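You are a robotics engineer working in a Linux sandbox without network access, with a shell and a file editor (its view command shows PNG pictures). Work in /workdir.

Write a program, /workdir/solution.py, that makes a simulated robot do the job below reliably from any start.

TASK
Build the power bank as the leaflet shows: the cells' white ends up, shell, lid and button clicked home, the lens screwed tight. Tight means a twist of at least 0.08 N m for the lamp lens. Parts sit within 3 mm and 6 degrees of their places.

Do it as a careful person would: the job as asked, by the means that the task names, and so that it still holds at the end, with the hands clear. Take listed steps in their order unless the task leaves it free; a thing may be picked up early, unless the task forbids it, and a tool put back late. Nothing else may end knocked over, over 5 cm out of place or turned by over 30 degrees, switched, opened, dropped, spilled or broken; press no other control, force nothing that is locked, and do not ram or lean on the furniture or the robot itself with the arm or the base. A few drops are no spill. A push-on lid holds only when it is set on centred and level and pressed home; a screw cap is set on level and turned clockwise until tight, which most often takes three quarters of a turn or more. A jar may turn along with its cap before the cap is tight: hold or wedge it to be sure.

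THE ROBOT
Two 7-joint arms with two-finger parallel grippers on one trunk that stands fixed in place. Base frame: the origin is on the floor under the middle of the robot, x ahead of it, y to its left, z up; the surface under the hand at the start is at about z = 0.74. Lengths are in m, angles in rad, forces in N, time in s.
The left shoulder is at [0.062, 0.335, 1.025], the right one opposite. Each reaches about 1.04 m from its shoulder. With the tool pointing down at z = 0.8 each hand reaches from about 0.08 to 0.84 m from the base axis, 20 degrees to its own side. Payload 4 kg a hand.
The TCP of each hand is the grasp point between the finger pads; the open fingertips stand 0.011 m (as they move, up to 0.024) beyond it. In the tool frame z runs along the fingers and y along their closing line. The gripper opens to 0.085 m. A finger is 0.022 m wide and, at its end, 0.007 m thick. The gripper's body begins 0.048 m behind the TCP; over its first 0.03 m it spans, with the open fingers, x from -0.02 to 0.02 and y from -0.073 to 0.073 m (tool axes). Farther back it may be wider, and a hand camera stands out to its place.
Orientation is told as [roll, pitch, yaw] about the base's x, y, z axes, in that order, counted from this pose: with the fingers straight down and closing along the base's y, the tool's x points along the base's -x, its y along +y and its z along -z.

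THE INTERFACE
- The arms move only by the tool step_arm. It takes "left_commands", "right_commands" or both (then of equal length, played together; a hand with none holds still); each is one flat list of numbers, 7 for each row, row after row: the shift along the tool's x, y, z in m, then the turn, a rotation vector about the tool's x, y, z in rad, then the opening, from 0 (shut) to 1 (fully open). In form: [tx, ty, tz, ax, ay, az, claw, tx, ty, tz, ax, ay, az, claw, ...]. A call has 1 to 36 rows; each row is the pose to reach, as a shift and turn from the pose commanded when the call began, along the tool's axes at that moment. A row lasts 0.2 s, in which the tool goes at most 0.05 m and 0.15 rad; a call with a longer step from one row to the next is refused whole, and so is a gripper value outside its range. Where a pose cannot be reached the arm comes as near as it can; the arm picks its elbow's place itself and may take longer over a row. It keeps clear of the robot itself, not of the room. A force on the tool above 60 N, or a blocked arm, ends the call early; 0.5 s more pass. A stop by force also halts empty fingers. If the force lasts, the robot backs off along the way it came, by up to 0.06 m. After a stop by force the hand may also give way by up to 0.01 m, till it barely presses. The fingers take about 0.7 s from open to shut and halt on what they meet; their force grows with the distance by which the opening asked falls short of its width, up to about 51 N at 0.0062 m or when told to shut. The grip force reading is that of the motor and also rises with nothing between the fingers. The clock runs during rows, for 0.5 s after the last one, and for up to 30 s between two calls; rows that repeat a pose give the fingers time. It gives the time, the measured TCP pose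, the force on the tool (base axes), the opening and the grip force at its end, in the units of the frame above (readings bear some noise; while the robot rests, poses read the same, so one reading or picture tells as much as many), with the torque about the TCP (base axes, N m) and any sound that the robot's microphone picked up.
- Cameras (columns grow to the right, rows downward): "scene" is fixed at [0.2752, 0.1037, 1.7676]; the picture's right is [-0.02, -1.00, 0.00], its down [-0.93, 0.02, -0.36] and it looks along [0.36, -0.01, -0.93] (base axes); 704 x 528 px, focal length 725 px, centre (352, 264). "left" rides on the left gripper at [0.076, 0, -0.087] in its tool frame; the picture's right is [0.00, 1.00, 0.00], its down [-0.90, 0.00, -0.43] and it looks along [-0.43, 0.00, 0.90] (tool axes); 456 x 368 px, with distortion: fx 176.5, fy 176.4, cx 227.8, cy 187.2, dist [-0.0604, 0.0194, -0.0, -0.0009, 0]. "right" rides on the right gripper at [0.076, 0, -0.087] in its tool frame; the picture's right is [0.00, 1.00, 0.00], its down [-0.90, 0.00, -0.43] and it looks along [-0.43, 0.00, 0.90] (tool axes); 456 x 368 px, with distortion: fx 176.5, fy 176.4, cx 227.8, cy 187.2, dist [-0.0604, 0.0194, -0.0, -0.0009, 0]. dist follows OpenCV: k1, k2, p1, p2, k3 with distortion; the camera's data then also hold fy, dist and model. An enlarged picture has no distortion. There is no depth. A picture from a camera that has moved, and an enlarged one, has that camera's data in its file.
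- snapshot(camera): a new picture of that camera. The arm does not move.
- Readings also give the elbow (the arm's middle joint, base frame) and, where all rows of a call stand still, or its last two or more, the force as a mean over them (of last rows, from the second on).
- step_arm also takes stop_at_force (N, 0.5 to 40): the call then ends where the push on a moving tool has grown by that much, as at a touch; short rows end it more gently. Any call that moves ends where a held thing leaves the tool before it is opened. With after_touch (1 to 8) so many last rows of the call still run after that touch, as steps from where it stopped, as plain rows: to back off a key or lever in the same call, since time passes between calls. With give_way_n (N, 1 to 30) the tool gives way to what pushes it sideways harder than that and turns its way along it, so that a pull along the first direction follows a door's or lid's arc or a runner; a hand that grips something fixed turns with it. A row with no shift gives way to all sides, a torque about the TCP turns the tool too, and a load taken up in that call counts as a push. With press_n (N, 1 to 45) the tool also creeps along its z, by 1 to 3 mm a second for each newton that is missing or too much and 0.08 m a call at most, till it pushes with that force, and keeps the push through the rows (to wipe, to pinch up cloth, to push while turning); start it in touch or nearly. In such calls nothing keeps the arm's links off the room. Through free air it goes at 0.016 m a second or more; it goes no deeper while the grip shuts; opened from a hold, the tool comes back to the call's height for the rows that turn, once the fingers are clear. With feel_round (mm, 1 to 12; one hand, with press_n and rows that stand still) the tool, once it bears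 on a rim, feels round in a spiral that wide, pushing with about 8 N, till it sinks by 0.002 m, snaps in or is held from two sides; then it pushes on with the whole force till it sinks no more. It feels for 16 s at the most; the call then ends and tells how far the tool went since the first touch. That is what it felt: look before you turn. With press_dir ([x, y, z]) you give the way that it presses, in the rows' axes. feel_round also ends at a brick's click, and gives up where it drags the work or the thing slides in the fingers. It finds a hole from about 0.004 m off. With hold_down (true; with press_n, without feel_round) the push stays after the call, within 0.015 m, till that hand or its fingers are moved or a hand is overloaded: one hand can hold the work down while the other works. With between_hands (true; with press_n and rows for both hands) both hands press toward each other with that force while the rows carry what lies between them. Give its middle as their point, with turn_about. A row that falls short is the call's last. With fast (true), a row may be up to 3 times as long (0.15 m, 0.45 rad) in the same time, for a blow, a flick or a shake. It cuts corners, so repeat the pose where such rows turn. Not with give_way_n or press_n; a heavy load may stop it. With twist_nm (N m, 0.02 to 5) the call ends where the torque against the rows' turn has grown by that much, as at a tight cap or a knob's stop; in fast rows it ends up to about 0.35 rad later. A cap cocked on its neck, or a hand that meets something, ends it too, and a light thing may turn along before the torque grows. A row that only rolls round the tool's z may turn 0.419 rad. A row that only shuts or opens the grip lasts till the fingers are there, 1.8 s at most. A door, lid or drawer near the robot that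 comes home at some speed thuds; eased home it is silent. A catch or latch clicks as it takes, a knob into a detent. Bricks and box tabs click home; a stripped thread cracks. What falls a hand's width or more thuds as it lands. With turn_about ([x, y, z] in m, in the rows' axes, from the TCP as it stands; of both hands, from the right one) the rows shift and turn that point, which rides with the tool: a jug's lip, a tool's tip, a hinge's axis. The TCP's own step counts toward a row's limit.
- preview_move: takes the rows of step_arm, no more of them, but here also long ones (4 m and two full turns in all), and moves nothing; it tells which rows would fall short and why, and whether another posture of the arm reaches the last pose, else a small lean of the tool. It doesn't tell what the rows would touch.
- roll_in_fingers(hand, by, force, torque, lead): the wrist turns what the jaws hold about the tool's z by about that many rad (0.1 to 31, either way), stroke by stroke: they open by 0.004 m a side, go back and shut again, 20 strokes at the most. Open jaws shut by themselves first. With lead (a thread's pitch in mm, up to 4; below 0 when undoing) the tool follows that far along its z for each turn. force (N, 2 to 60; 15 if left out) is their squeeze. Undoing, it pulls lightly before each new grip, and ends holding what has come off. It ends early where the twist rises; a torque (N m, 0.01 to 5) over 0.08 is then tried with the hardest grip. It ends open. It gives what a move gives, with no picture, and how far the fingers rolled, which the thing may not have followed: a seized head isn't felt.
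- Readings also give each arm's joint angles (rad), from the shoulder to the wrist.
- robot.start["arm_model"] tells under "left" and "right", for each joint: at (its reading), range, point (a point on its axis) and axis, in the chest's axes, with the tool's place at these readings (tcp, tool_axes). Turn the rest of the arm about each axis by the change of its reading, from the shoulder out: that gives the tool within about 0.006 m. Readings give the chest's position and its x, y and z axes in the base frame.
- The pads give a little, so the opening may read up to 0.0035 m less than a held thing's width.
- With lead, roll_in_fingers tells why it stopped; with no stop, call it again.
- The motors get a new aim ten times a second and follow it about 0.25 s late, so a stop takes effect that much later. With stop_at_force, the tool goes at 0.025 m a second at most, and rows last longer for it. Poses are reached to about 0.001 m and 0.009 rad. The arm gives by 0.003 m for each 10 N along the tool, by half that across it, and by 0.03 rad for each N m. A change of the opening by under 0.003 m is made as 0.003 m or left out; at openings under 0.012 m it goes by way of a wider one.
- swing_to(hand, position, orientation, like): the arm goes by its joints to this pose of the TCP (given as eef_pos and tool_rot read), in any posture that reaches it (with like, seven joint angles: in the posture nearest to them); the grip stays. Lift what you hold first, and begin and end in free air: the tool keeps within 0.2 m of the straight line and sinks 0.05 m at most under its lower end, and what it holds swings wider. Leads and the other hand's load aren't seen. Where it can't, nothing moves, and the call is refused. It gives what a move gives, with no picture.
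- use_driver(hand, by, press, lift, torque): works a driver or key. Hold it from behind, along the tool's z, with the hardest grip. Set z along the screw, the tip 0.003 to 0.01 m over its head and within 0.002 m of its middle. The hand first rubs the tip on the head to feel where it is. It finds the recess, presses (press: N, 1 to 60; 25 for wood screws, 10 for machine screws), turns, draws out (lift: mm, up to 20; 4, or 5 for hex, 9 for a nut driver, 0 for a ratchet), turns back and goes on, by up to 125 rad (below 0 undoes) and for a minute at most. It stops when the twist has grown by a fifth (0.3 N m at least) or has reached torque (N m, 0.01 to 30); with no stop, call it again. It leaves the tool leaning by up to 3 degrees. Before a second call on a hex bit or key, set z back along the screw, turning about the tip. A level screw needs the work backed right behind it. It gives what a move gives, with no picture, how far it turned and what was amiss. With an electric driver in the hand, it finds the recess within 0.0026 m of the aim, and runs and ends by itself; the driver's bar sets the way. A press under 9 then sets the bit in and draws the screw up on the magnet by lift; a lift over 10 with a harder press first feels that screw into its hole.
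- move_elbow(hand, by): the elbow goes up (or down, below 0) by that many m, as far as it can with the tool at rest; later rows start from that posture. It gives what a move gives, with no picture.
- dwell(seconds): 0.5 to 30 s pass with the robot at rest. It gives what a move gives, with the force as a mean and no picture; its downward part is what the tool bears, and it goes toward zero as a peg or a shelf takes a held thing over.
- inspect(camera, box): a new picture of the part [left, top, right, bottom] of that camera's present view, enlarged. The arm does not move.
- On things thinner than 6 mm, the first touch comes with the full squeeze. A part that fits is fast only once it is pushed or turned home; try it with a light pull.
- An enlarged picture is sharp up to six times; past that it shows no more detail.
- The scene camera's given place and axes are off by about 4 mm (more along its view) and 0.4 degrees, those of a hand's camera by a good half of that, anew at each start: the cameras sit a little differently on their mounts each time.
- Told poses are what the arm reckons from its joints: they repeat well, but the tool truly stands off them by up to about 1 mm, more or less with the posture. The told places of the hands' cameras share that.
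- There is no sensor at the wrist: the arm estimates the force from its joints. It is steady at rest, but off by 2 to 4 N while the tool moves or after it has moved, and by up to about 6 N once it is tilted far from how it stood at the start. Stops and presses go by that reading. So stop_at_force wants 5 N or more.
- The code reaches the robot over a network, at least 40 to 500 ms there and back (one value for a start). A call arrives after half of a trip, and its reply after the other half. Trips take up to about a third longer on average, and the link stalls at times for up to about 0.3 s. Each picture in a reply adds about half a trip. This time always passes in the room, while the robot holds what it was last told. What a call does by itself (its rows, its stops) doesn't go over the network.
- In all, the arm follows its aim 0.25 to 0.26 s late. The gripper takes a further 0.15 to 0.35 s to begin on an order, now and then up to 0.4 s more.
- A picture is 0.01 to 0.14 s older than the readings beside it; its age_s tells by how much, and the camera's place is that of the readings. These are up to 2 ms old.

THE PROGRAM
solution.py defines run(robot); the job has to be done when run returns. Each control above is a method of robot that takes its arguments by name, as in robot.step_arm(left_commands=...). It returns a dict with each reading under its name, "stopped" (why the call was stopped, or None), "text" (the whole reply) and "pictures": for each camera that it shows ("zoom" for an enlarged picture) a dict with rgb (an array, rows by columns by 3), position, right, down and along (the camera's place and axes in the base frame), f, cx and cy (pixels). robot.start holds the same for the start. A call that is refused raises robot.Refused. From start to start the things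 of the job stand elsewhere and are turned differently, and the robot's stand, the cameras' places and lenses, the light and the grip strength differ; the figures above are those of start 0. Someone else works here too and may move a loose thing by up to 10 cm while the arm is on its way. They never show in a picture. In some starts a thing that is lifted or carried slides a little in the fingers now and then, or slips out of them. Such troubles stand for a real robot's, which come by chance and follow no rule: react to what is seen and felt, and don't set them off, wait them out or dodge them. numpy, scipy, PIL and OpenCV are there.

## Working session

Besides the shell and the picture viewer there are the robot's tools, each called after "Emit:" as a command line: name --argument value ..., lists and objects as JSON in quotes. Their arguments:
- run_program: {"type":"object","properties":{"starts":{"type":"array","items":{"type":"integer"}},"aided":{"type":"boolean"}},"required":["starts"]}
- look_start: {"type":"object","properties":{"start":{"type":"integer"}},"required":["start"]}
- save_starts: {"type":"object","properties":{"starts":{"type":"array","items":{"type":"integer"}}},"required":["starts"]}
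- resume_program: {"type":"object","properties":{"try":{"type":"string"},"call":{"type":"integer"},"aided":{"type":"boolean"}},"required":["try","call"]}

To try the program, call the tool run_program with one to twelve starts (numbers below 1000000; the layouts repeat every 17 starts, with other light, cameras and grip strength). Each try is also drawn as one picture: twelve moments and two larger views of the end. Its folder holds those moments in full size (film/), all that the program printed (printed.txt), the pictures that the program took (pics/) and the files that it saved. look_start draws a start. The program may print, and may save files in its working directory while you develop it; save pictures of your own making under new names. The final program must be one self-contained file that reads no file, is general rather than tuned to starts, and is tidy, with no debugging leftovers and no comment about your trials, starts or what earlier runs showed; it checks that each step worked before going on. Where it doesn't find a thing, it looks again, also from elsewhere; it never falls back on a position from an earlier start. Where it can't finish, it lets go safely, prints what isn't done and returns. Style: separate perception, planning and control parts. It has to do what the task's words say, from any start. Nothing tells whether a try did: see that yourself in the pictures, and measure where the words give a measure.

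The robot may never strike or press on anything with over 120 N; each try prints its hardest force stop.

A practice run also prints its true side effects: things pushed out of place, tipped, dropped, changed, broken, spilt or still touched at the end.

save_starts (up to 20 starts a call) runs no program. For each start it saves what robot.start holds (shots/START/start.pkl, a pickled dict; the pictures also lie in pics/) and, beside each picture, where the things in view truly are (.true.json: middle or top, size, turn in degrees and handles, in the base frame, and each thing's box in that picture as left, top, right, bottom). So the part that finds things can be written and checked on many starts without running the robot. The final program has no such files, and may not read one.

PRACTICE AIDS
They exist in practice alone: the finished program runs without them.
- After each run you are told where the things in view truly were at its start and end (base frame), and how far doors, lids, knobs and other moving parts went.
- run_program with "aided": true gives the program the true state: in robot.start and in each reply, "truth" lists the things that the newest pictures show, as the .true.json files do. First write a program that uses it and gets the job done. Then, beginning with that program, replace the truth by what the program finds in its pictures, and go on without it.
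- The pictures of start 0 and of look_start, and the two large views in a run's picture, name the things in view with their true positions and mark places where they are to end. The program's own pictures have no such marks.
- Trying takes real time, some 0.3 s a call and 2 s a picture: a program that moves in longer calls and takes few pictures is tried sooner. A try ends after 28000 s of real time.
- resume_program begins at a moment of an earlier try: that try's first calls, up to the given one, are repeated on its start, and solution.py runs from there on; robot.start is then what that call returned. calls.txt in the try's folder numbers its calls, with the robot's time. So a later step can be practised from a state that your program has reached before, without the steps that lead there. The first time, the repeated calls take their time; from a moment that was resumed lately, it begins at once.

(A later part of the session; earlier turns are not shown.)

```bash
cd /workdir && ls runs/013_start13; cut -c1-175 runs/013_start13/trace.txt | grep -v 'sweep\|reply step_arm stopped in row' | awk 'NR<=48 || NR>95'
```

```text
calls.txt
film
film.png
pics
printed.txt
rec.pkl
solution.py
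trace.txt
   3     6 cal [ 2.2  1.4  4.3 -0.  -0.  -0.2]
   7    12 cal [-0.5  0.7  3.2 -0.   0.  -0. ]
  12    19   identify <2> cell [499.4 282.2 778.6] t0 s0.97 err[0.4 0.2 0.6] tilt 0
  13    19   identify <3> cell [487.3 338.1 778.6] t0 s0.98 err[0.3 0.1 0.6] tilt 0
  14    19   identify <4> cover [629.  228.7 756.8] t0 s0.87 err[-0.   0.7  1.8] tilt 0
  15    19   identify <5> cell [646.1 361.4 778.8] t0 s0.99 err[0.1 0.4 0.8] tilt 0
  16    19   identify <6> none ['cover', 'lens', 'board', 'cell'] [733.7 389.5 766. ]
  19    26   identify <8> cell [680.3 131.4 778.6] t0 s0.99 err[0.3 0.4 0.6] tilt 0
  20    26   identify <9> cell [491.5 112.3 778.6] t0 s0.97 err[0.5 0.3 0.6] tilt 0
  21    26   identify <10> holder [595.3  80.4 756.3] t0 s1.00 err[0.3 0.4 0.3] tilt 0
  25    37   identify <12> cell [738.1 -26.5 778.2] t0 s0.97 err[-0.9 -0.5  0.2] tilt 0
  26    37   identify <13> shell [564.5 -85.3 783.7] t0 s1.00 err[-0.5 -0.3  0.7] tilt 0
  27    37   identify <14> button [ 432.3 -196.3  747.4] t0 s0.96 err[-0.7 -0.3  0.4] tilt 0
  28    37   identify <15> lid [ 703.4 -230.4  756. ] t0 s0.91 err[-0.6 -0.4  0. ] tilt 0
  29    37   identify <16> board [684.2 -80.4 759. ] t0 s0.97 err[-0.8 -0.4  0. ] tilt 0
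  32    45   identify <18> none ['lid'] [572.3 -79.7 766. ]
  33    45   identify <19> lens [ 581.5 -239.3  755.6] t0 s0.90 err[-0.5 -0.3  0.6] tilt 0
  33    45 LEG cell [680.3 131.4 778.6] t0 left w18 0>0 seat c0.0 1.0s
  36    57   identify <20> cell [680.5 131.5 778.4] t0 s0.97 err[0.5 0.5 0.4] tilt 0
  39    62   feel l left [ 0.3 -0.1  0.6] F [ 2.6  1.  -1.7] w30.4 q [ 0.4  1.   0.2  0.9 -0.2  1.2  0. ]
  41    66   took w18.5
  43    69   built <22> holder s1.00 e157 [-0.3  0.   0.3 -0.   0.  -0. ] err[0.3 0.6 0.3] tilt 0
  45    71   held <23> cell s1.00 [-0.6 -0.2  1.2] [ 0.5  0.1 -0. ] err[ 0.9  0.8 -0. ] tilt 1
  47    76   feel l left [ 0.4 -0.5  0.9] F [0.3 1.8 2.5] w18.5 q [ 0.5  0.9  0.1  1.2 -0.1  1.1  0.2]
  50    80   built <24> cell s0.94 e31 [ 0.5  0.4  0.1  0.   0.  -0.2] err[0.2 0.2 0.6] tilt 0
  50    80 INSTALLED cell
  50    80 LEG cell [491.5 112.3 778.6] t0 left w18 0>0 seat c0.0 1.4s
  52    84   identify <25> cell [491.6 112.3 778.3] t0 s0.97 err[0.6 0.3 0.3] tilt 0
  55    89   feel l left [ 0.6 -0.7  0.3] F [1. 0. 0.] w30.9 q [ 0.6  0.7  0.1  1.7 -0.1  0.8  0.1]
  57    93   took w18.5
  59    96   built <27> holder s1.00 e141 [ 0.3 -0.2  0.2  0.   0.  -0. ] err[0.2 0.3 0.2] tilt 0
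  61    98   held <28> cell s1.00 [-0.8 -0.2  0.7] [ 0.4  0.1 -0. ] err[-0.3  0.9 -0.5] tilt 1
  63   107   feel l left [-0.7 -0.2  0.6] F [1.  0.7 2.8] w18.5 q [ 0.6  0.8  0.3  1.3 -0.2  1.  -0.3]
  66   111   built <29> cell s0.96 e29 [0.4 0.1 0.1 0.  0.  0.1] err[0.7 0.9 0.6] tilt 0
  66   111 INSTALLED cell
  66   111 LEG cell [499.4 282.2 778.6] t0 left w18 0>0 seat c0.0 0.9s
  68   115   identify <30> cell [499.4 282.3 778.3] t0 s0.97 err[0.4 0.3 0.3] tilt 0
  71   120   feel l left [-0.4 -0.3 -0.4] F [-0.7 -0.1 -0.2] w30.9 q [ 0.2  0.6  0.2  1.8 -0.1  0.7  0.3]
  73   124   took w18.5
  75   128   built <32> holder s1.00 e114 [ 0.2 -0.2 -0.2  0.  -0.   0.1] err[-0.1  0.1 -0.2] tilt 0
  77   130   held <33> cell s0.98 [-0.1  0.1  0.2] [-0.2  0.  -0. ] err[1.  0.8 0. ] tilt 0
  79   139   feel l left [0.3 0.3 1.6] F [0.9 1.9 3.1] w18.5 q [ 0.4  0.9 -0.1  1.1  0.1  1.1  1.1]
  82   142   built <34> cell s0.93 e31 [-0.1 -0.3  0.2 -0.1 -0.  -0. ] err[0.3 0.3 0.7] tilt 0
  82   142 INSTALLED cell
  82   142 LEG cell [487.3 338.1 778.6] t0 left w18 0>0 seat c0.0 0.6s
  84   148   identify <35> cell [487.4 338.1 778.4] t0 s0.97 err[0.4 0.1 0.4] tilt 0
  87   153   feel l left [-0.1 -0.8  0.2] F [ 0.7  0.7 -1. ] w30.9 q [ 0.2  0.6  0.3  1.9 -0.2  0.7  0.2]
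  89   157   took w18.5
 183   344   built <64> board s0.91 e62 [-0.5 -0.4  0.9 -0.   0.1  0.4] err[ 0.1 -0.2  1.2] tilt 0
 183   344 INSTALLED board
 185   350   identify <65> shell [564.4 -85.6 782.9] t0 s1.00 err[-0.6 -0.6 -0.1] tilt 0
 185   350   examined shell [564.4 -85.6 782.9] t0 True
 185   350 LEG shell [564.4 -85.6 782.9] t0 left w56 0>0 seat c0.0 0.2s
 188   359   identify <66> shell [565.8 -84.6 783.5] t0 s0.99 err[0.8 0.4 0.5] tilt 0
 191   365   feel l left [-0.9  0.1  0.2] F [4.  1.6 0.5] w68.0 q [ 0.6  1.1 -0.3  0.9  0.3  1.2  0.8]
 193   368   took w56.1
 195   372   built <68> cover s0.50 e92 [-0.8  0.8  0.7  0.1  0.1  0.5] err[0.2 0.2 0.7] tilt 0
 197   374   held <69> shell s0.84 [-0.4 -0.1  0.7] [ 0.2 -0.1  0.2] err[ 0.5  1.  -0.2] tilt 0
 199   384   feel l left [0.1 0.5 1.7] F [1.9 2.4 1.3] w56.1 q [ 0.3  0.9 -0.3  1.2  0.3  1.1  0.9]
 204   392   feel l left [ 0.6 -0.1  2.5] F [0.6 1.2 1.7] w46.0 q [ 0.3  0.9 -0.3  1.2  0.3  1.1  0.9]
 205   394   press 15 [596.9  78.9 853.8] F [-1.9  2.7 14.7] w46.8
 206   397   press 25 [597.1  78.4 853.4] F [-2.9  2.5 24.5] w45.1
 207   399     reply step_arm  ['heard: snap']
 207   399   press 35 [597.2  79.1 852.2] F [-4.7  7.2 34.4] w45.6
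 209   400   built <70> shell s0.88 e76 [-0.9  1.   0.4 -0.  -0.  -0.3] err[0.2 1.2 0.4] tilt 0
 209   400 INSTALLED shell
 209   400 LEG lid [ 703.4 -230.4  756. ] t0 right w56 0>0 seat c0.1 0.1s
 212   410   identify <71> lid [ 703.9 -230.7  756.3] t0 s0.92 err[-0.1 -0.7  0.3] tilt 0
 215   416   feel r left [-0.6  0.1 -0.3] F [ 0.3 -0.4  0.2] w68.5 q [ 0.2  1.1  0.   1.  -0.   1.1  1.3]
 217   419   took w56.1
 219   423   built <73> shell s0.98 e78 [ 0.5  0.   0.1 -0.  -0.  -0.4] err[-0.8 -0.3  0.1] tilt 0
 221   425   held <74> lid s0.91 [-0.3 -0.  -0.2] [-0.4 -0.  -0. ] err[-0.  -0.8 -0. ] tilt 0
 223   429   feel r left [ 0.1 -0.4  1.9] F [-0.4  1.2  3.4] w56.1 q [ 0.6  1.1 -0.   0.7  0.   1.4  0.9]
 228   438   feel r left [0.  0.2 2.4] F [ 0.8 -0.3  4.5] w35.9 q [ 0.6  1.  -0.   0.7  0.   1.4  0.9]
 229   440   press 15 [596.3  79.3 865.6] F [-0.9 -2.8 15.4] w36.3
 230   442     reply step_arm  ['heard: snap']
 230   442   press 25 [596.3  79.1 864.6] F [-4.  -4.2 25.8] w36.7
 232   444   built <75> lid s1.00 e102 [-0.2  0.1 -0.2 -0.1 -0.1  0. ] err[-0.6 -1.1 -0.6] tilt 0
 232   444 INSTALLED lid
 232   444 LEG lens [ 581.5 -239.3  755.6] t0 right w28 0>0 [ 511.5 -129.5  755.5] c2.1 1.5s
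 234   450   identify <76> lens [ 582.  -239.7  755.4] t0 s0.87 err[ 0.  -0.7  0.4] tilt 0
 237   456   feel r left [ 0.2 -0.1 -0.2] F [-0.6  1.1 -0.3] w39.9 q [ 0.3  0.8  0.2  1.5 -0.2  0.8  0.3]
 239   459   took w27.9
 242   462   held <79> lens s0.76 [-1.  -0.1  0.8] [ 0.4 -1.6  0. ] err[-0.5 -1.1 -0.8] tilt 1
 244   467   feel r left [0.2 0.1 0.6] F [ 0.1 -0.4  3. ] w27.9 q [ 0.5  0.8  0.2  1.7 -0.2  0.7  0.3]
 247   472 LEG lens [ 511.5 -129.5  755.5] t0 left w28 0>0 seat c0.0 0.2s
 250   482   identify <80> lens [ 513.1 -127.9  755.6] t0 s0.86 err[1.1 0.1 0.6] tilt 0
 253   487   feel l left [0.3 0.  0.2] F [0.9 2.4 1.5] w40.3 q [ 0.7  1.1 -0.2  1.   0.2  1.1 -0.1]
 255   490   took w27.9
 257   494   built <82> lid s0.94 e117 [-1.9  0.8  0.5  0.1  0.1  0.1] err[0.  0.6 0.1] tilt 0
 259   496   held <83> lens s0.75 [-0.7 -0.   0.6] [-0.3 -0.5  0. ] err[ 0.4  0.5 -0.3] tilt 0
 261   500   feel l left [-0.1  0.4  1.6] F [0.2 4.5 5.1] w27.9 q [ 0.3  0.8 -0.1  1.2  0.1  1.1  0. ]
 262   567     reply roll_in_fingers the twist at the wrist rose to the torque asked for []
 262   567     rolled 12.584 7 [0.5958, 0.103, 0.8702] [0.3279, -0.4185, 1.08]
 265   570   built <84> lens s0.87 e42 [-0.  -0.1  0.2 -0.1  0.1  0.1] err[ 0.9  0.6 -0.3] tilt 0
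 265   570 INSTALLED lens
 265   570 LEG button [ 432.3 -196.3  747.4] t0 left w14 0>0 seat c0.0 0.2s
 267   575   identify <85> button [ 433.7 -195.4  747.8] t0 s1.00 err[0.7 0.6 0.8] tilt 0
 270   580   feel l left [-0.5  0.7 -0.6] F [ 3.2  2.8 -0.9] w25.6 q [ 0.9  1.1 -0.2  1.   0.2  1.1  0.1]
 272   584   took w14.1
 274   588   built <87> lid s0.86 e90 [ 0.   0.   0.6 -0.  -0.1 -0.1] err[1.1 0.6 0.2] tilt 0
 276   590   held <88> button s1.00 [ 0.6 -0.1 -1.3] [ 0.1 -0.5 -0.3] err[1.2 0.4 0.3] tilt 0
 278   596   feel l left [0.4 0.2 2.6] F [0.  2.7 3.6] w14.1 q [ 0.5  0.8  0.   1.1 -0.   1.1 -0.5]
 283   604   feel l left [-0.1  0.3  2.5] F [2.5 0.9 3.1] w0.0 q [ 0.5  0.8  0.   1.1 -0.   1.2 -0.4]
 284   606   press 15 [596.5  53.2 875.6] F [-1.8  1.8 14.8] w0.0
 285   609     reply step_arm  ['heard: snap']
 285   609   press 25 [596.7  53.  874.5] F [-5.8  5.  25.2] w0.0
 287   611   built <89> button s0.99 e37 [ 0.5  0.7  0.6 -0.1 -0.  -0. ] err[0.8 1.1 0.1] tilt 0
 287   611 INSTALLED button
```

View /workdir/runs/013_start13/film.png

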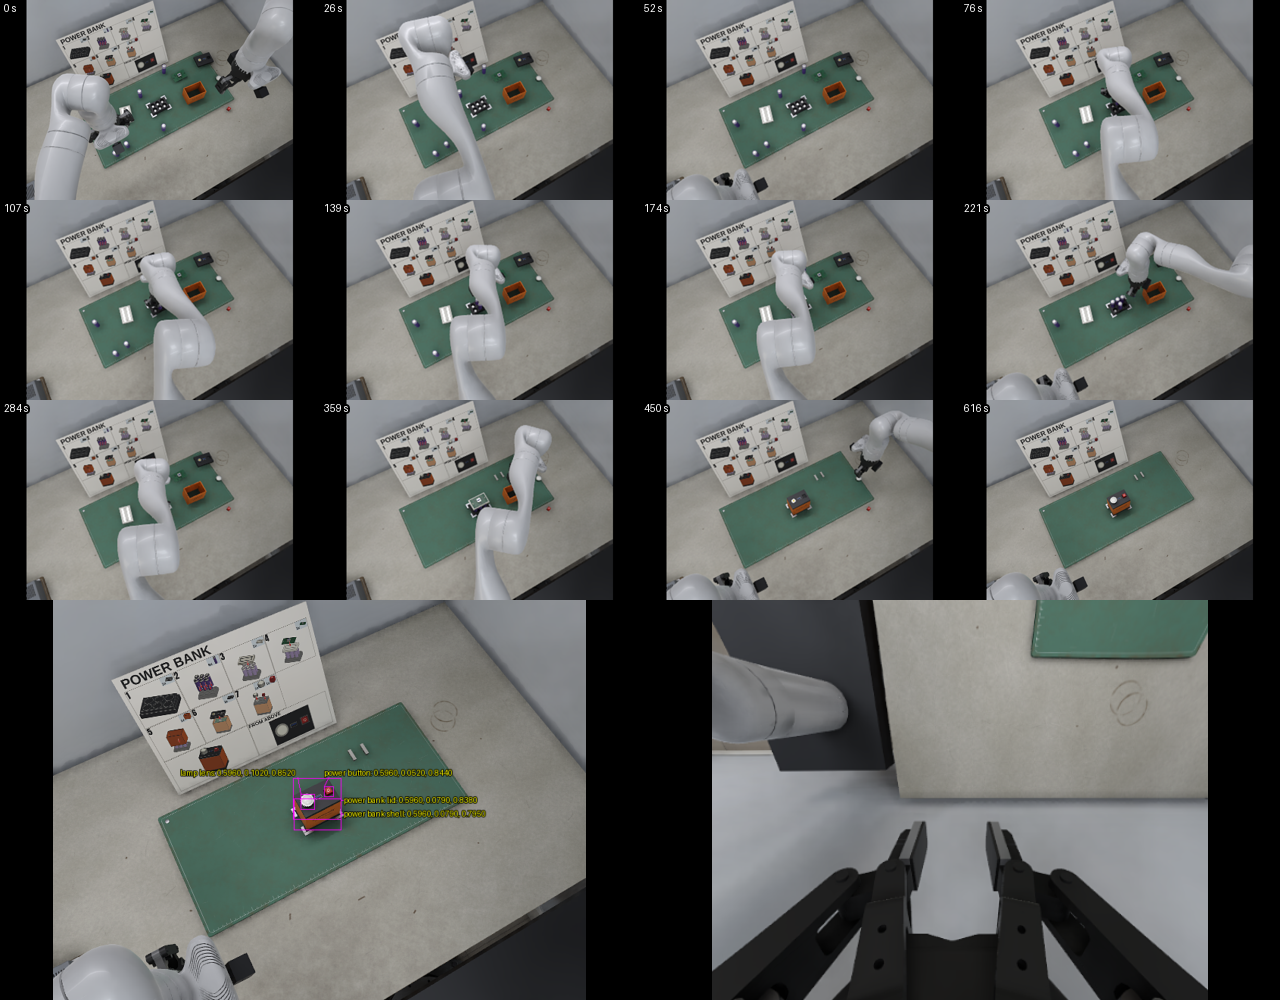

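Emit:
run_program --starts '[0,2,3,4,6,11]' --aided true

```text
start 0: the program ran to its end; ended at 449 s after 224 calls; force stops 0; side effects: none; picture: runs/014_start0/film.png
truly, at the start (base frame, m): lithium cell middle [0.587, 0.458, 0.778], turned -87.0 degrees; lithium cell middle [0.518, -0.009, 0.778], turned -137.0 degrees; lithium cell middle [0.522, 0.434, 0.778], turned 77.0 degrees; lithium cell middle [0.616, 0.251, 0.778], turned -112.0 degrees; lithium cell middle [0.742, 0.118, 0.778], turned -96.0 degrees; lithium cell middle [0.694, 0.437, 0.778], turned 158.0 degrees; contact cover middle [0.74, 0.315, 0.755], turned -104.0 degrees; charging board middle [0.735, -0.03, 0.759], turned -90.0 degrees; power bank shell middle [0.615, -0.035, 0.783], turned -94.0 degrees; power bank lid middle [0.758, -0.204, 0.756], turned 164.0 degrees; power button middle [0.523, -0.179, 0.753], turned -148.0 degrees; lamp lens middle [0.644, -0.192, 0.755], turned -164.0 degrees; cell holder middle [0.645, 0.13, 0.756], turned -90.0 degrees; green work mat middle [0.66, 0.13, 0.747], turned -90.0 degrees
truly, at the end (base frame, m): lithium cell middle [0.657, 0.154, 0.783], turned 169.0 degrees; lithium cell middle [0.634, 0.13, 0.783], turned -107.0 degrees; lithium cell middle [0.657, 0.105, 0.783], turned -29.0 degrees; lithium cell middle [0.657, 0.129, 0.783], turned -114.0 degrees; lithium cell middle [0.634, 0.105, 0.783], turned -36.0 degrees; lithium cell middle [0.634, 0.153, 0.783], turned 98.0 degrees; contact cover middle [0.646, 0.13, 0.818], turned 90.0 degrees; charging board middle [0.646, 0.13, 0.825], turned -90.0 degrees; power bank shell middle [0.646, 0.129, 0.796], turned -90.0 degrees; power bank lid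 middle [0.758, -0.204, 0.756], turned 164.0 degrees; power button middle [0.523, -0.179, 0.753], turned -148.0 degrees; lamp lens middle [0.644, -0.192, 0.755], turned -164.0 degrees
#223 Stopped: the shell did not click. Not done: shell, lid, lens, button.
calls 224 sim 448 cpu 33

start 2: the program ran to its end; ended at 725 s after 359 calls; force stops 0; side effects: none; picture: runs/014_start2/film.png
truly, at the start (base frame, m): lithium cell middle [0.428, 0.212, 0.749], turned -91.0 degrees; lithium cell middle [0.51, -0.149, 0.778], turned 161.0 degrees; lithium cell middle [0.484, 0.054, 0.778], turned 152.0 degrees; lithium cell middle [0.75, 0.042, 0.778], turned 120.0 degrees; lithium cell middle [0.621, 0.121, 0.778], turned -26.0 degrees; lithium cell middle [0.632, 0.228, 0.778], turned -99.0 degrees; contact cover middle [0.707, -0.049, 0.755], turned -39.0 degrees; charging board middle [0.685, -0.23, 0.759], turned -90.0 degrees; power bank shell middle [0.611, -0.283, 0.774], turned 96.0 degrees; power bank lid middle [0.629, -0.403, 0.756], turned -37.0 degrees; power button middle [0.48, -0.301, 0.753], turned 157.0 degrees; lamp lens middle [0.531, -0.078, 0.755], turned 40.0 degrees; cell holder middle [0.595, -0.07, 0.756], turned -90.0 degrees; green work mat middle [0.61, -0.07, 0.747], turned -90.0 degrees
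truly, at the end (base frame, m): lithium cell middle [0.583, -0.046, 0.783], turned 86.0 degrees; lithium cell middle [0.606, -0.07, 0.783], turned 176.0 degrees; lithium cell middle [0.583, -0.069, 0.783], turned 108.0 degrees; lithium cell middle [0.606, -0.046, 0.783], turned 58.0 degrees; lithium cell middle [0.606, -0.093, 0.783], turned 4.0 degrees; lithium cell middle [0.583, -0.094, 0.783], turned -115.0 degrees; contact cover middle [0.595, -0.069, 0.818], turned -90.0 degrees; charging board middle [0.595, -0.07, 0.825], turned -90.0 degrees; power bank shell middle [0.595, -0.069, 0.796], turned 90.0 degrees; power bank lid middle [0.629, -0.403, 0.756], turned -37.0 degrees; power button middle [0.48, -0.301, 0.753], turned 157.0 degrees; lamp lens middle [0.531, -0.078, 0.755], turned 40.0 degrees; white plug middle [0.377, 0.519, 0.751], turned -90.0 degrees; white lead middle [0.283, 0.565, 0.749]; mini computer middle [0.492, 0.547, 0.774], turned -90.0 degrees
#358 Stopped: the shell did not click. Not done: shell, lid, lens, button.
calls 359 sim 725 cpu 67

start 3: the program ran to its end; ended at 854 s after 390 calls; force stops 0; side effects: none; picture: runs/014_start3/film.png
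truly, at the start (base frame, m): lithium cell middle [0.463, 0.356, 0.778], turned -161.0 degrees; lithium cell middle [0.53, 0.448, 0.778], turned -130.0 degrees; lithium cell middle [0.532, 0.191, 0.778], turned -20.0 degrees; lithium cell middle [0.706, 0.095, 0.778], turned -45.0 degrees; lithium cell middle [0.667, 0.251, 0.778], turned 96.0 degrees; lithium cell middle [0.706, 0.383, 0.778], turned 11.0 degrees; contact cover middle [0.732, 0.274, 0.755], turned 83.0 degrees; charging board middle [0.685, -0.03, 0.759], turned -90.0 degrees; power bank shell middle [0.565, -0.08, 0.774], turned 135.0 degrees; power bank lid middle [0.719, -0.167, 0.756], turned -166.0 degrees; power button middle [0.45, -0.138, 0.749], turned -113.0 degrees; lamp lens middle [0.606, -0.211, 0.752], turned 45.0 degrees; cell holder middle [0.595, 0.13, 0.756], turned -90.0 degrees; green work mat middle [0.61, 0.13, 0.747], turned -90.0 degrees
truly, at the end (base frame, m): lithium cell middle [0.606, 0.106, 0.783], turned 109.0 degrees; lithium cell middle [0.584, 0.107, 0.783], turned -101.0 degrees; lithium cell middle [0.584, 0.155, 0.783], turned -51.0 degrees; lithium cell middle [0.584, 0.13, 0.783], turned -31.0 degrees; lithium cell middle [0.607, 0.13, 0.783], turned 81.0 degrees; lithium cell middle [0.607, 0.154, 0.783], turned -80.0 degrees; contact cover middle [0.595, 0.13, 0.818], turned -90.0 degrees; charging board middle [0.595, 0.131, 0.825], turned -90.0 degrees; power bank shell middle [0.595, 0.13, 0.795], turned -90.0 degrees; power bank lid middle [0.595, 0.13, 0.838], turned -90.0 degrees; power button middle [0.595, 0.103, 0.844], turned -89.0 degrees; lamp lens middle [0.595, 0.153, 0.852], turned 136.0 degrees
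#191 board: stopped in row 9 (left hand): the held thing left the tool; the commanded pose is now the measured one
calls 390 sim 854 cpu 46

start 4: the program ran to its end; ended at 1072 s after 535 calls; force stops 0; side effects: none; picture: runs/014_start4/film.png
truly, at the start (base frame, m): lithium cell middle [0.546, -0.153, 0.778], turned 162.0 degrees; lithium cell middle [0.576, 0.231, 0.778], turned 134.0 degrees; lithium cell middle [0.576, 0.016, 0.778], turned -45.0 degrees; lithium cell middle [0.719, -0.105, 0.778], turned 100.0 degrees; lithium cell middle [0.684, 0.09, 0.778], turned 14.0 degrees; lithium cell middle [0.666, 0.266, 0.778], turned 144.0 degrees; contact cover middle [0.753, 0.06, 0.755], turned 167.0 degrees; charging board middle [0.735, -0.18, 0.759], turned -90.0 degrees; power bank shell middle [0.624, -0.134, 0.774], turned -82.0 degrees; power bank lid middle [0.731, -0.346, 0.756], turned -118.0 degrees; power button middle [0.542, -0.366, 0.747], turned -167.0 degrees; lamp lens middle [0.582, -0.317, 0.755], turned 116.0 degrees; cell holder middle [0.645, -0.02, 0.756], turned -90.0 degrees; green work mat middle [0.66, -0.02, 0.747], turned -90.0 degrees
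truly, at the end (base frame, m): lithium cell middle [0.657, -0.02, 0.783], turned 177.0 degrees; lithium cell middle [0.657, 0.005, 0.783], turned 57.0 degrees; lithium cell middle [0.657, -0.044, 0.783], turned 13.0 degrees; lithium cell middle [0.634, -0.019, 0.783], turned 40.0 degrees; contact cover middle [0.646, -0.02, 0.818], turned 90.0 degrees; charging board middle [0.646, -0.02, 0.825], turned -90.0 degrees; power bank shell middle [0.645, -0.02, 0.795], turned 89.0 degrees; power bank lid middle [0.645, -0.02, 0.838], turned -91.0 degrees; power button middle [0.645, -0.047, 0.844], turned 179.0 degrees; lamp lens middle [0.646, 0.003, 0.852], turned 146.0 degrees; white plug middle [0.427, 0.569, 0.751], turned -90.0 degrees; white lead middle [0.333, 0.615, 0.749]; mini computer middle [0.542, 0.597, 0.774], turned -90.0 degrees
#234 board: it does not go into its seat
#271 board: it does not go into its seat
#308 board: it does not go into its seat
#345 board: it does not go into its seat
calls 535 sim 1072 cpu 60

start 6: the program ran to its end; ended at 784 s after 350 calls; force stops 0; side effects: none; picture: runs/014_start6/film.png
truly, at the start (base frame, m): lithium cell middle [0.547, -0.056, 0.778], turned 27.0 degrees; lithium cell middle [0.562, 0.448, 0.749], turned 4.0 degrees; lithium cell middle [0.527, 0.248, 0.778], turned 72.0 degrees; lithium cell middle [0.712, 0.001, 0.778], turned 148.0 degrees; lithium cell middle [0.673, 0.237, 0.778], turned 149.0 degrees; lithium cell middle [0.626, 0.349, 0.778], turned -25.0 degrees; contact cover middle [0.753, 0.27, 0.755], turned 99.0 degrees; charging board middle [0.735, -0.08, 0.759], turned -90.0 degrees; power bank shell middle [0.635, -0.044, 0.774], turned -157.0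 degrees; power bank lid middle [0.79, -0.257, 0.755], turned 160.0 degrees; power button middle [0.529, -0.205, 0.753], turned 35.0 degrees; lamp lens middle [0.679, -0.226, 0.755], turned 148.0 degrees; cell holder middle [0.645, 0.08, 0.756], turned -90.0 degrees; green work mat middle [0.66, 0.08, 0.747], turned -90.0 degrees
truly, at the end (base frame, m): lithium cell middle [0.634, 0.08, 0.783], turned 73.0 degrees; lithium cell middle [0.634, 0.103, 0.783], turned -107.0 degrees; lithium cell middle [0.657, 0.056, 0.783], turned -5.0 degrees; lithium cell middle [0.634, 0.055, 0.783], turned -141.0 degrees; lithium cell middle [0.657, 0.079, 0.783], turned 134.0 degrees; lithium cell middle [0.657, 0.103, 0.783], turned -124.0 degrees; contact cover middle [0.645, 0.079, 0.818], turned 90.0 degrees; charging board middle [0.646, 0.079, 0.825], turned -90.0 degrees; power bank shell middle [0.612, -0.077, 0.783], turned 158.0 degrees; power bank lid middle [0.79, -0.257, 0.755], turned 160.0 degrees; power button middle [0.529, -0.205, 0.753], turned 35.0 degrees; lamp lens middle [0.679, -0.226, 0.755], turned 148.0 degrees; cell holder middle [0.645, 0.08, 0.756], turned -90.0 degrees; green work mat middle [0.66, 0.08, 0.747], turned -90.0 degrees
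#189 cell: stopped in row 9 (left hand): the held thing left the tool; the commanded pose is now the measured one
#289 shell: the right arm did not get to its goal
#293 shell: the left arm did not get to its goal
#320 shell: stopped in row 5 (right hand): the arm was blocked; the commanded pose is now the measured one
#323 shell: stopped in row 4 (right hand): the arm was blocked; the commanded pose is now the measured one
#326 shell: stopped in row 4 (right hand): the arm was blocked; the commanded pose is now the measured one
#329 shell: stopped in row 4 (right hand): the arm was blocked; the commanded pose is now the measured one
#332 shell: stopped in row 4 (right hand): the arm was blocked; the commanded pose is now the measured one
#335 shell: stopped in row 4 (right hand): the arm was blocked; the commanded pose is now the measured one
#338 shell: stopped in row 4 (right hand): the arm was blocked (upper arm on something outside); the commanded pose is now the measured one
#341 shell: stopped in row 4 (right hand): the arm was blocked; the commanded pose is now the measured one
#344 shell: stopped in row 4 (right hand): the arm was blocked (upper arm on something outside); the commanded pose is now the measured one
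#347 shell: stopped in row 4 (right hand): the arm was blocked (upper arm on something outside); the commanded pose is now the measured one
#349 Stopped: the shell could not be built in. Not done: shell, lid, lens, button.
Traceback (most recent call last):
  File "solution.py", line 1653, in run
    try: _run(_Spy(robot))
         ~~~~^^^^^^^^^^^^^
  File "solution.py", line 1580, in run
    robot.park()
    ~~~~~~~~~~^^
  File "solution.py", line 1270, in park
    self.travel(Planner.PARKS[self.arm.side])
    ~~~~~~~~~~~^^^^^^^^^^^^^^^^^^^^^^^^^^^^^^
  File "solution.py", line 1281, in travel
    raise Trouble(stopped or f"the {arm.side} arm did not get to its goal")
<run_path>.Trouble: stopped in row 4 (right hand): the arm was blocked; the commanded pose is now the measured one

calls 350 sim 784 cpu 53

start 11: the program ran to its end; ended at 709 s after 329 calls; force stops 0; side effects: none; picture: runs/014_start11/film.png
truly, at the start (base frame, m): lithium cell middle [0.472, -0.074, 0.749], turned -90.0 degrees; lithium cell middle [0.581, 0.109, 0.778], turned -83.0 degrees; lithium cell middle [0.553, 0.354, 0.778], turned 31.0 degrees; lithium cell middle [0.633, 0.147, 0.778], turned -73.0 degrees; lithium cell middle [0.748, 0.154, 0.778], turned -2.0 degrees; lithium cell middle [0.617, 0.302, 0.778], turned 170.0 degrees; contact cover middle [0.743, 0.29, 0.755], turned -68.0 degrees; charging board middle [0.735, -0.08, 0.759], turned -90.0 degrees; power bank shell middle [0.731, 0.034, 0.774], turned 85.0 degrees; power bank lid middle [0.788, -0.252, 0.755], turned 165.0 degrees; power button middle [0.494, -0.251, 0.747], turned 100.0 degrees; lamp lens middle [0.799, -0.18, 0.755], turned 145.0 degrees; cell holder middle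 [0.645, 0.08, 0.756], turned -90.0 degrees; green work mat middle [0.66, 0.08, 0.747], turned -90.0 degrees
truly, at the end (base frame, m): lithium cell middle [0.634, 0.104, 0.783], turned -84.0 degrees; lithium cell middle [0.634, 0.08, 0.783], turned -54.0 degrees; lithium cell middle [0.634, 0.056, 0.783], turned 76.0 degrees; lithium cell middle [0.657, 0.079, 0.783], turned -87.0 degrees; lithium cell middle [0.658, 0.056, 0.783], turned -79.0 degrees; lithium cell middle [0.658, 0.103, 0.783], turned 79.0 degrees; contact cover middle [0.646, 0.08, 0.818], turned -91.0 degrees; charging board middle [0.646, 0.08, 0.825], turned -90.0 degrees; power bank shell middle [0.608, -0.072, 0.774], turned -23.0 degrees; power bank lid middle [0.788, -0.252, 0.755], turned 165.0 degrees; power button middle [0.494, -0.251, 0.747], turned 100.0 degrees; lamp lens middle [0.799, -0.18, 0.755], turned 145.0 degrees; white plug middle [0.427, 0.669, 0.751], turned -90.0 degrees
#290 shell: stopped in row 15 (right hand): the arm was blocked (upper arm on something outside); the commanded pose is now the measured one
#293 shell: stopped in row 4 (right hand): the arm was blocked (upper arm on something outside); the commanded pose is now the measured one
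#296 shell: stopped in row 4 (right hand): the arm was blocked (upper arm on something outside); the commanded pose is now the measured one
#299 shell: stopped in row 5 (right hand): the arm was blocked (upper arm on something outside); the commanded pose is now the measured one
#302 shell: stopped in row 5 (right hand): the arm was blocked (upper arm on something outside); the commanded pose is now the measured one
#305 shell: stopped in row 5 (right hand): the arm was blocked; the commanded pose is now the measured one
#308 shell: stopped in row 5 (right hand): the arm was blocked (upper arm on something outside); the commanded pose is now the measured one
#311 shell: stopped in row 5 (right hand): the arm was blocked; the commanded pose is now the measured one
#314 shell: stopped in row 5 (right hand): the arm was blocked (upper arm on something outside); the commanded pose is now the measured one
#317 shell: stopped in row 6 (right hand): the arm was blocked (upper arm on something outside); the commanded pose is now the measured one
#320 shell: stopped in row 6 (right hand): the arm was blocked; the commanded pose is now the measured one
#323 shell: stopped in row 6 (right hand): the arm was blocked (upper arm on something outside); the commanded pose is now the measured one
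#326 shell: stopped in row 6 (right hand): the arm was blocked (upper arm on something outside); the commanded pose is now the measured one
#328 Stopped: the shell could not be built in. Not done: shell, lid, lens, button.
calls 329 sim 708 cpu 85
```

```bash
cd /workdir && cat > tmp/tr.sh <<'E'
#!/bin/bash
# tr.sh RUN from to  (call numbers)
awk -v a=$2 -v b=$3 '$1>=a && $1<=b' /workdir/runs/$1/trace.txt | grep -v ' sweep <' | sed 's/; the commanded pose is now the measured one//; s/  */ /g' | cut -c1-150
E
chmod +x tmp/tr.sh; tmp/tr.sh 014_start0 208 224; tmp/tr.sh 014_start2 340 360 | grep 'press\|feel\|built\|held'; grep -h -B0 'press ' runs/014_start{3,4}/trace.txt | cut -c1-90; echo; tmp/tr.sh 014_start4 200 236; echo;  tmp/tr.sh 014_start6 280 324; head -3 runs/014_start6/calls.txt | cut -c1-300
```

```text
 208 411 built <74> cover s0.80 e51 [-0.3 0.3 0.5 0. 0. 0.3] err[-0. 1.4 0.5] tilt 0
 210 413 held <75> shell s0.84 [0.9 0.1 0.3] [-0.2 0.4 -0. ] err[-0.1 1.2 -0.7] tilt 1
 213 424 feel l left [-0.1 -0.4 1.6] F [-0.6 0.9 4.1] w56.0 q [ 0.4 0.9 0.1 1.1 -0.1 1.1 1.3]
 218 433 feel l left [ 0.5 -0.2 2.1] F [-0.8 -0.6 2.1] w45.6 q [ 0.4 0.9 0.1 1.1 -0.1 1.2 1.3]
 219 435 press 15 [646.4 131. 853.7] F [-3.4 0.1 14.8] w46.4
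 220 437 press 25 [647. 130.9 853.3] F [-5.3 0.9 25.3] w45.1
 221 439 reply step_arm stopped in row 6 (left hand): the held thing left the tool []
 221 439 press 35 [654.2 130.8 848.5] F [-1.7 -0.7 0.2] w43.5
 222 442 press 45 [658.6 128.7 843.3] F [-11.7 2.1 43.2] w48.0
 223 444 PRINT Stopped: the shell did not click. Not done: shell, lid, lens, button.
 343 686 built <113> cover s0.80 e51 [ 0.1 0.1 0.5 0. -0. 0.1] err[-1. -0.5 0.5] tilt 0
 345 688 held <114> shell s0.87 [-0.2 -0.1 0.7] [0.3 0.1 0.1] err[-0.3 0.4 0.2] tilt 1
 348 699 feel r left [0.1 0.2 1.7] F [-1.5 -0.4 6.5] w55.9 q [ 0.4 0.9 -0.1 1.2 0.1 1. 1.1]
 353 708 feel r left [0.1 0.4 2.3] F [-1.7 -0.4 5. ] w46.0 q [ 0.4 0.8 -0.1 1.2 0.1 1.1 1.1]
 354 710 press 15 [595.3 -70. 853.9] F [-3.6 -1.8 14.9] w46.0
 355 713 press 25 [596.1 -69.9 853.3] F [-6.1 -2.6 25.1] w46.8
 356 715 press 35 [606.9 -69.9 845.9] F [ 9. 1.2 21.2] w46.3
 357 718 press 45 [604.4 -69.4 841.9] F [ 0.4 -3.5 43.2] w49.7
 283   568   press 15 [593.9 128.5 854.4] F [-3.2  2.3 14.4] w46.2
 284   570   press 25 [594.7 128.6 853.7] F [-5.3  2.4 25.9] w46.6
--
 285   574   press 35 [601.8 128.2 842.5] F [ 4.6  1.2 24. ] w49.6
--
 323   652   press 15 [593.6 128.4 864.6] F [-3.   0.1 15.4] w36.3
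--
 387   846   press 15 [593.5 103.1 874.9] F [-5.   2.1 15. ] w0.0
--
 417   768   press 15 [646.7 -20.9 855. ] F [-2.9 -1.  14.6] w46.8
 418   771   press 25 [647.7 -20.2 854.7] F [-5.4 -2.9 24.8] w45.4
--
 419   773   press 35 [657.3 -20.1 849.3] F [-2.5 -0.1 -0.9] w47.2
--
 440   810   press 15 [647.2 -20.4 866.8] F [-5.3 -2.  15.4] w36.4
--
 441   813   press 25 [648.7 -20.5 865.9] F [-4.6 -2.6 23.2] w35.3
--
 532  1064   press 15 [645.8 -46.3 875.8] F [-4.8 -4.1 15.1] w0.0

 201 392 identify <69> board [ 735.9 -180.4 759.9] t1 s0.98 err[ 0.9 -0.4 0.9] tilt 0
 203 392 identify <71> none ['lens', 'board', 'cell'] [ 822.5 -173.3 766. ]
 205 399 feel r left [0.1 0. 0.7] F [ 0.3 0.2 -0.2] w26.6 q [ 0.2 1.2 -0. 0.7 0. 1.3 1.3]
 207 403 took w15.8
 209 405 built <72> cover s0.93 e101 [ 1.8 1.3 1. 0. -0.2 0.2] err[ 0.6 -0.5 1. ] tilt 0
 211 408 held <73> board s0.90 [ 0.9 0. -0.8] [-0.5 -0. -0.4] err[0.5 0.7 2.1] tilt 1
 213 412 feel r left [0.8 0.7 3.3] F [-1.8 -1. 4. ] w15.8 q [ 0.5 1. -0. 0.8 0. 1.3 1.1]
 216 416 built <74> cover s0.93 e102 [ 0.4 0.2 1. 0.1 -0.1 -0.1] err[ 0.8 -0.8 1. ] tilt 0
 218 418 held <75> board s0.90 [ 0.1 0. -0.1] [-0.1 0.1 -0. ] err[1.3 1. 1.6] tilt 0
 220 422 feel r left [-0. 0.4 3.5] F [-0.5 -0.8 4.1] w15.8 q [ 0.5 1. -0. 0.8 0. 1.3 1.1]
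 223 426 built <76> cover s0.84 e102 [-0.2 -0.7 0.9 -0. -0.1 -0.5] err[ 1.1 -0.7 0.9] tilt 0
 225 428 held <77> board s0.89 [-0. 0. 0.1] [-0. -0. 0.1] err[1.2 0.3 1.7] tilt 0
 227 433 reply step_arm stopped in row 9 (right hand): the force on the tool changed by as much as was asked; the commanded pose now lies on the row's
 227 433 feel r left [ 0.3 0.2 10.1] F [-0.5 0.7 -0.7] w15.8 q [ 0.5 1. -0. 0.8 0. 1.3 1.1]
 231 442 feel r left [ 0.5 -0.8 3.2] F [-3.4 0.5 4.5] w15.8 q [ 0.2 1.2 -0. 0.6 0. 1.3 1.3]
 234 446 PRINT board: it does not go into its seat
 236 450 LEG board [ 735.9 -180.4 759.9] t1 right w16 1>0 seat c0.2 0.2s

 280 631 LEG shell [609.1 -69.7 774. ] t90 right w2 45>45 [609.1 -69.7 783. ] c2.7 1.6s
 282 639 identify <91> shell [609.4 -70. 773.6] t90 s1.00 err[ 0.4 -1. -0.4] tilt 90
 285 645 feel r left [ 0.4 0.2 -0.3] F [-2. 1.1 1.2] w15.1 q [1. 1. 0.2 1.6 1.1 0.6 0.9]
 287 649 took w2.4
 288 654 reply step_arm stopped in row 23 (right hand): the arm was blocked (upper arm on something outside) []
 289 661 PRINT shell: the right arm did not get to its goal
 293 674 PRINT shell: the left arm did not get to its goal
 298 680 identify <94> none ['lens', 'cell'] [784.3 388.2 766. ]
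 304 695 identify <97> shell [600.9 -69.5 775. ] t90 s1.00 err[-0.1 -0.5 1. ] tilt 90
 304 695 LEG shell [600.9 -69.5 775. ] t90 right w2 45>45 [609.1 -69.7 783. ] c2.7 1.4s
 306 704 identify <98> shell [600.7 -69.9 773.8] t90 s1.00 err[-0.3 -0.9 -0.2] tilt 90
 309 711 feel r left [-0.2 0.1 0.6] F [-1.2 1.4 1.8] w14.4 q [1.3 1. 0.6 1.8 0.9 0.3 1. ]
 311 715 took w2.4
 314 721 held <101> shell s0.82 [0.4 0.2 0.9] [ 0.1 -0.1 0. ] err[ 0.7 -1.4 -0.5] tilt 1
 315 724 reply step_arm stopped in row 5 (right hand): the arm was blocked (upper arm on something outside) []
 316 726 reply step_arm stopped in row 4 (right hand): the arm was blocked (upper arm on something outside) []
 316 726 feel r left [-0.6 7.8 33.8] F [-0.9 6.5 7.9] w2.4 q [-0.4 1. -0.9 1.6 0.1 0.3 1.1]
 319 731 reply step_arm stopped in row 4 (right hand): the arm was blocked (upper arm on something outside) []
 319 731 LEG shell [609.1 -69.7 783. ] t0 left w56 0>0 seat c0.1 0.2s
 320 733 reply step_arm stopped in row 5 (right hand): the arm was blocked []
 320 733 PRINT shell: stopped in row 5 (right hand): the arm was blocked
 322 736 reply step_arm stopped in row 3 (right hand): the arm was blocked []
 322 736 LEG shell [609.1 -69.7 783. ] t0 left w56 0>0 seat c0.1 0.2s
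 323 738 reply step_arm stopped in row 4 (right hand): the arm was blocked []
 323 738 PRINT shell: stopped in row 4 (right hand): the arm was blocked
1 4.1 s swing_to
2 5.8 s step_arm
3 6.4 s inspect
```

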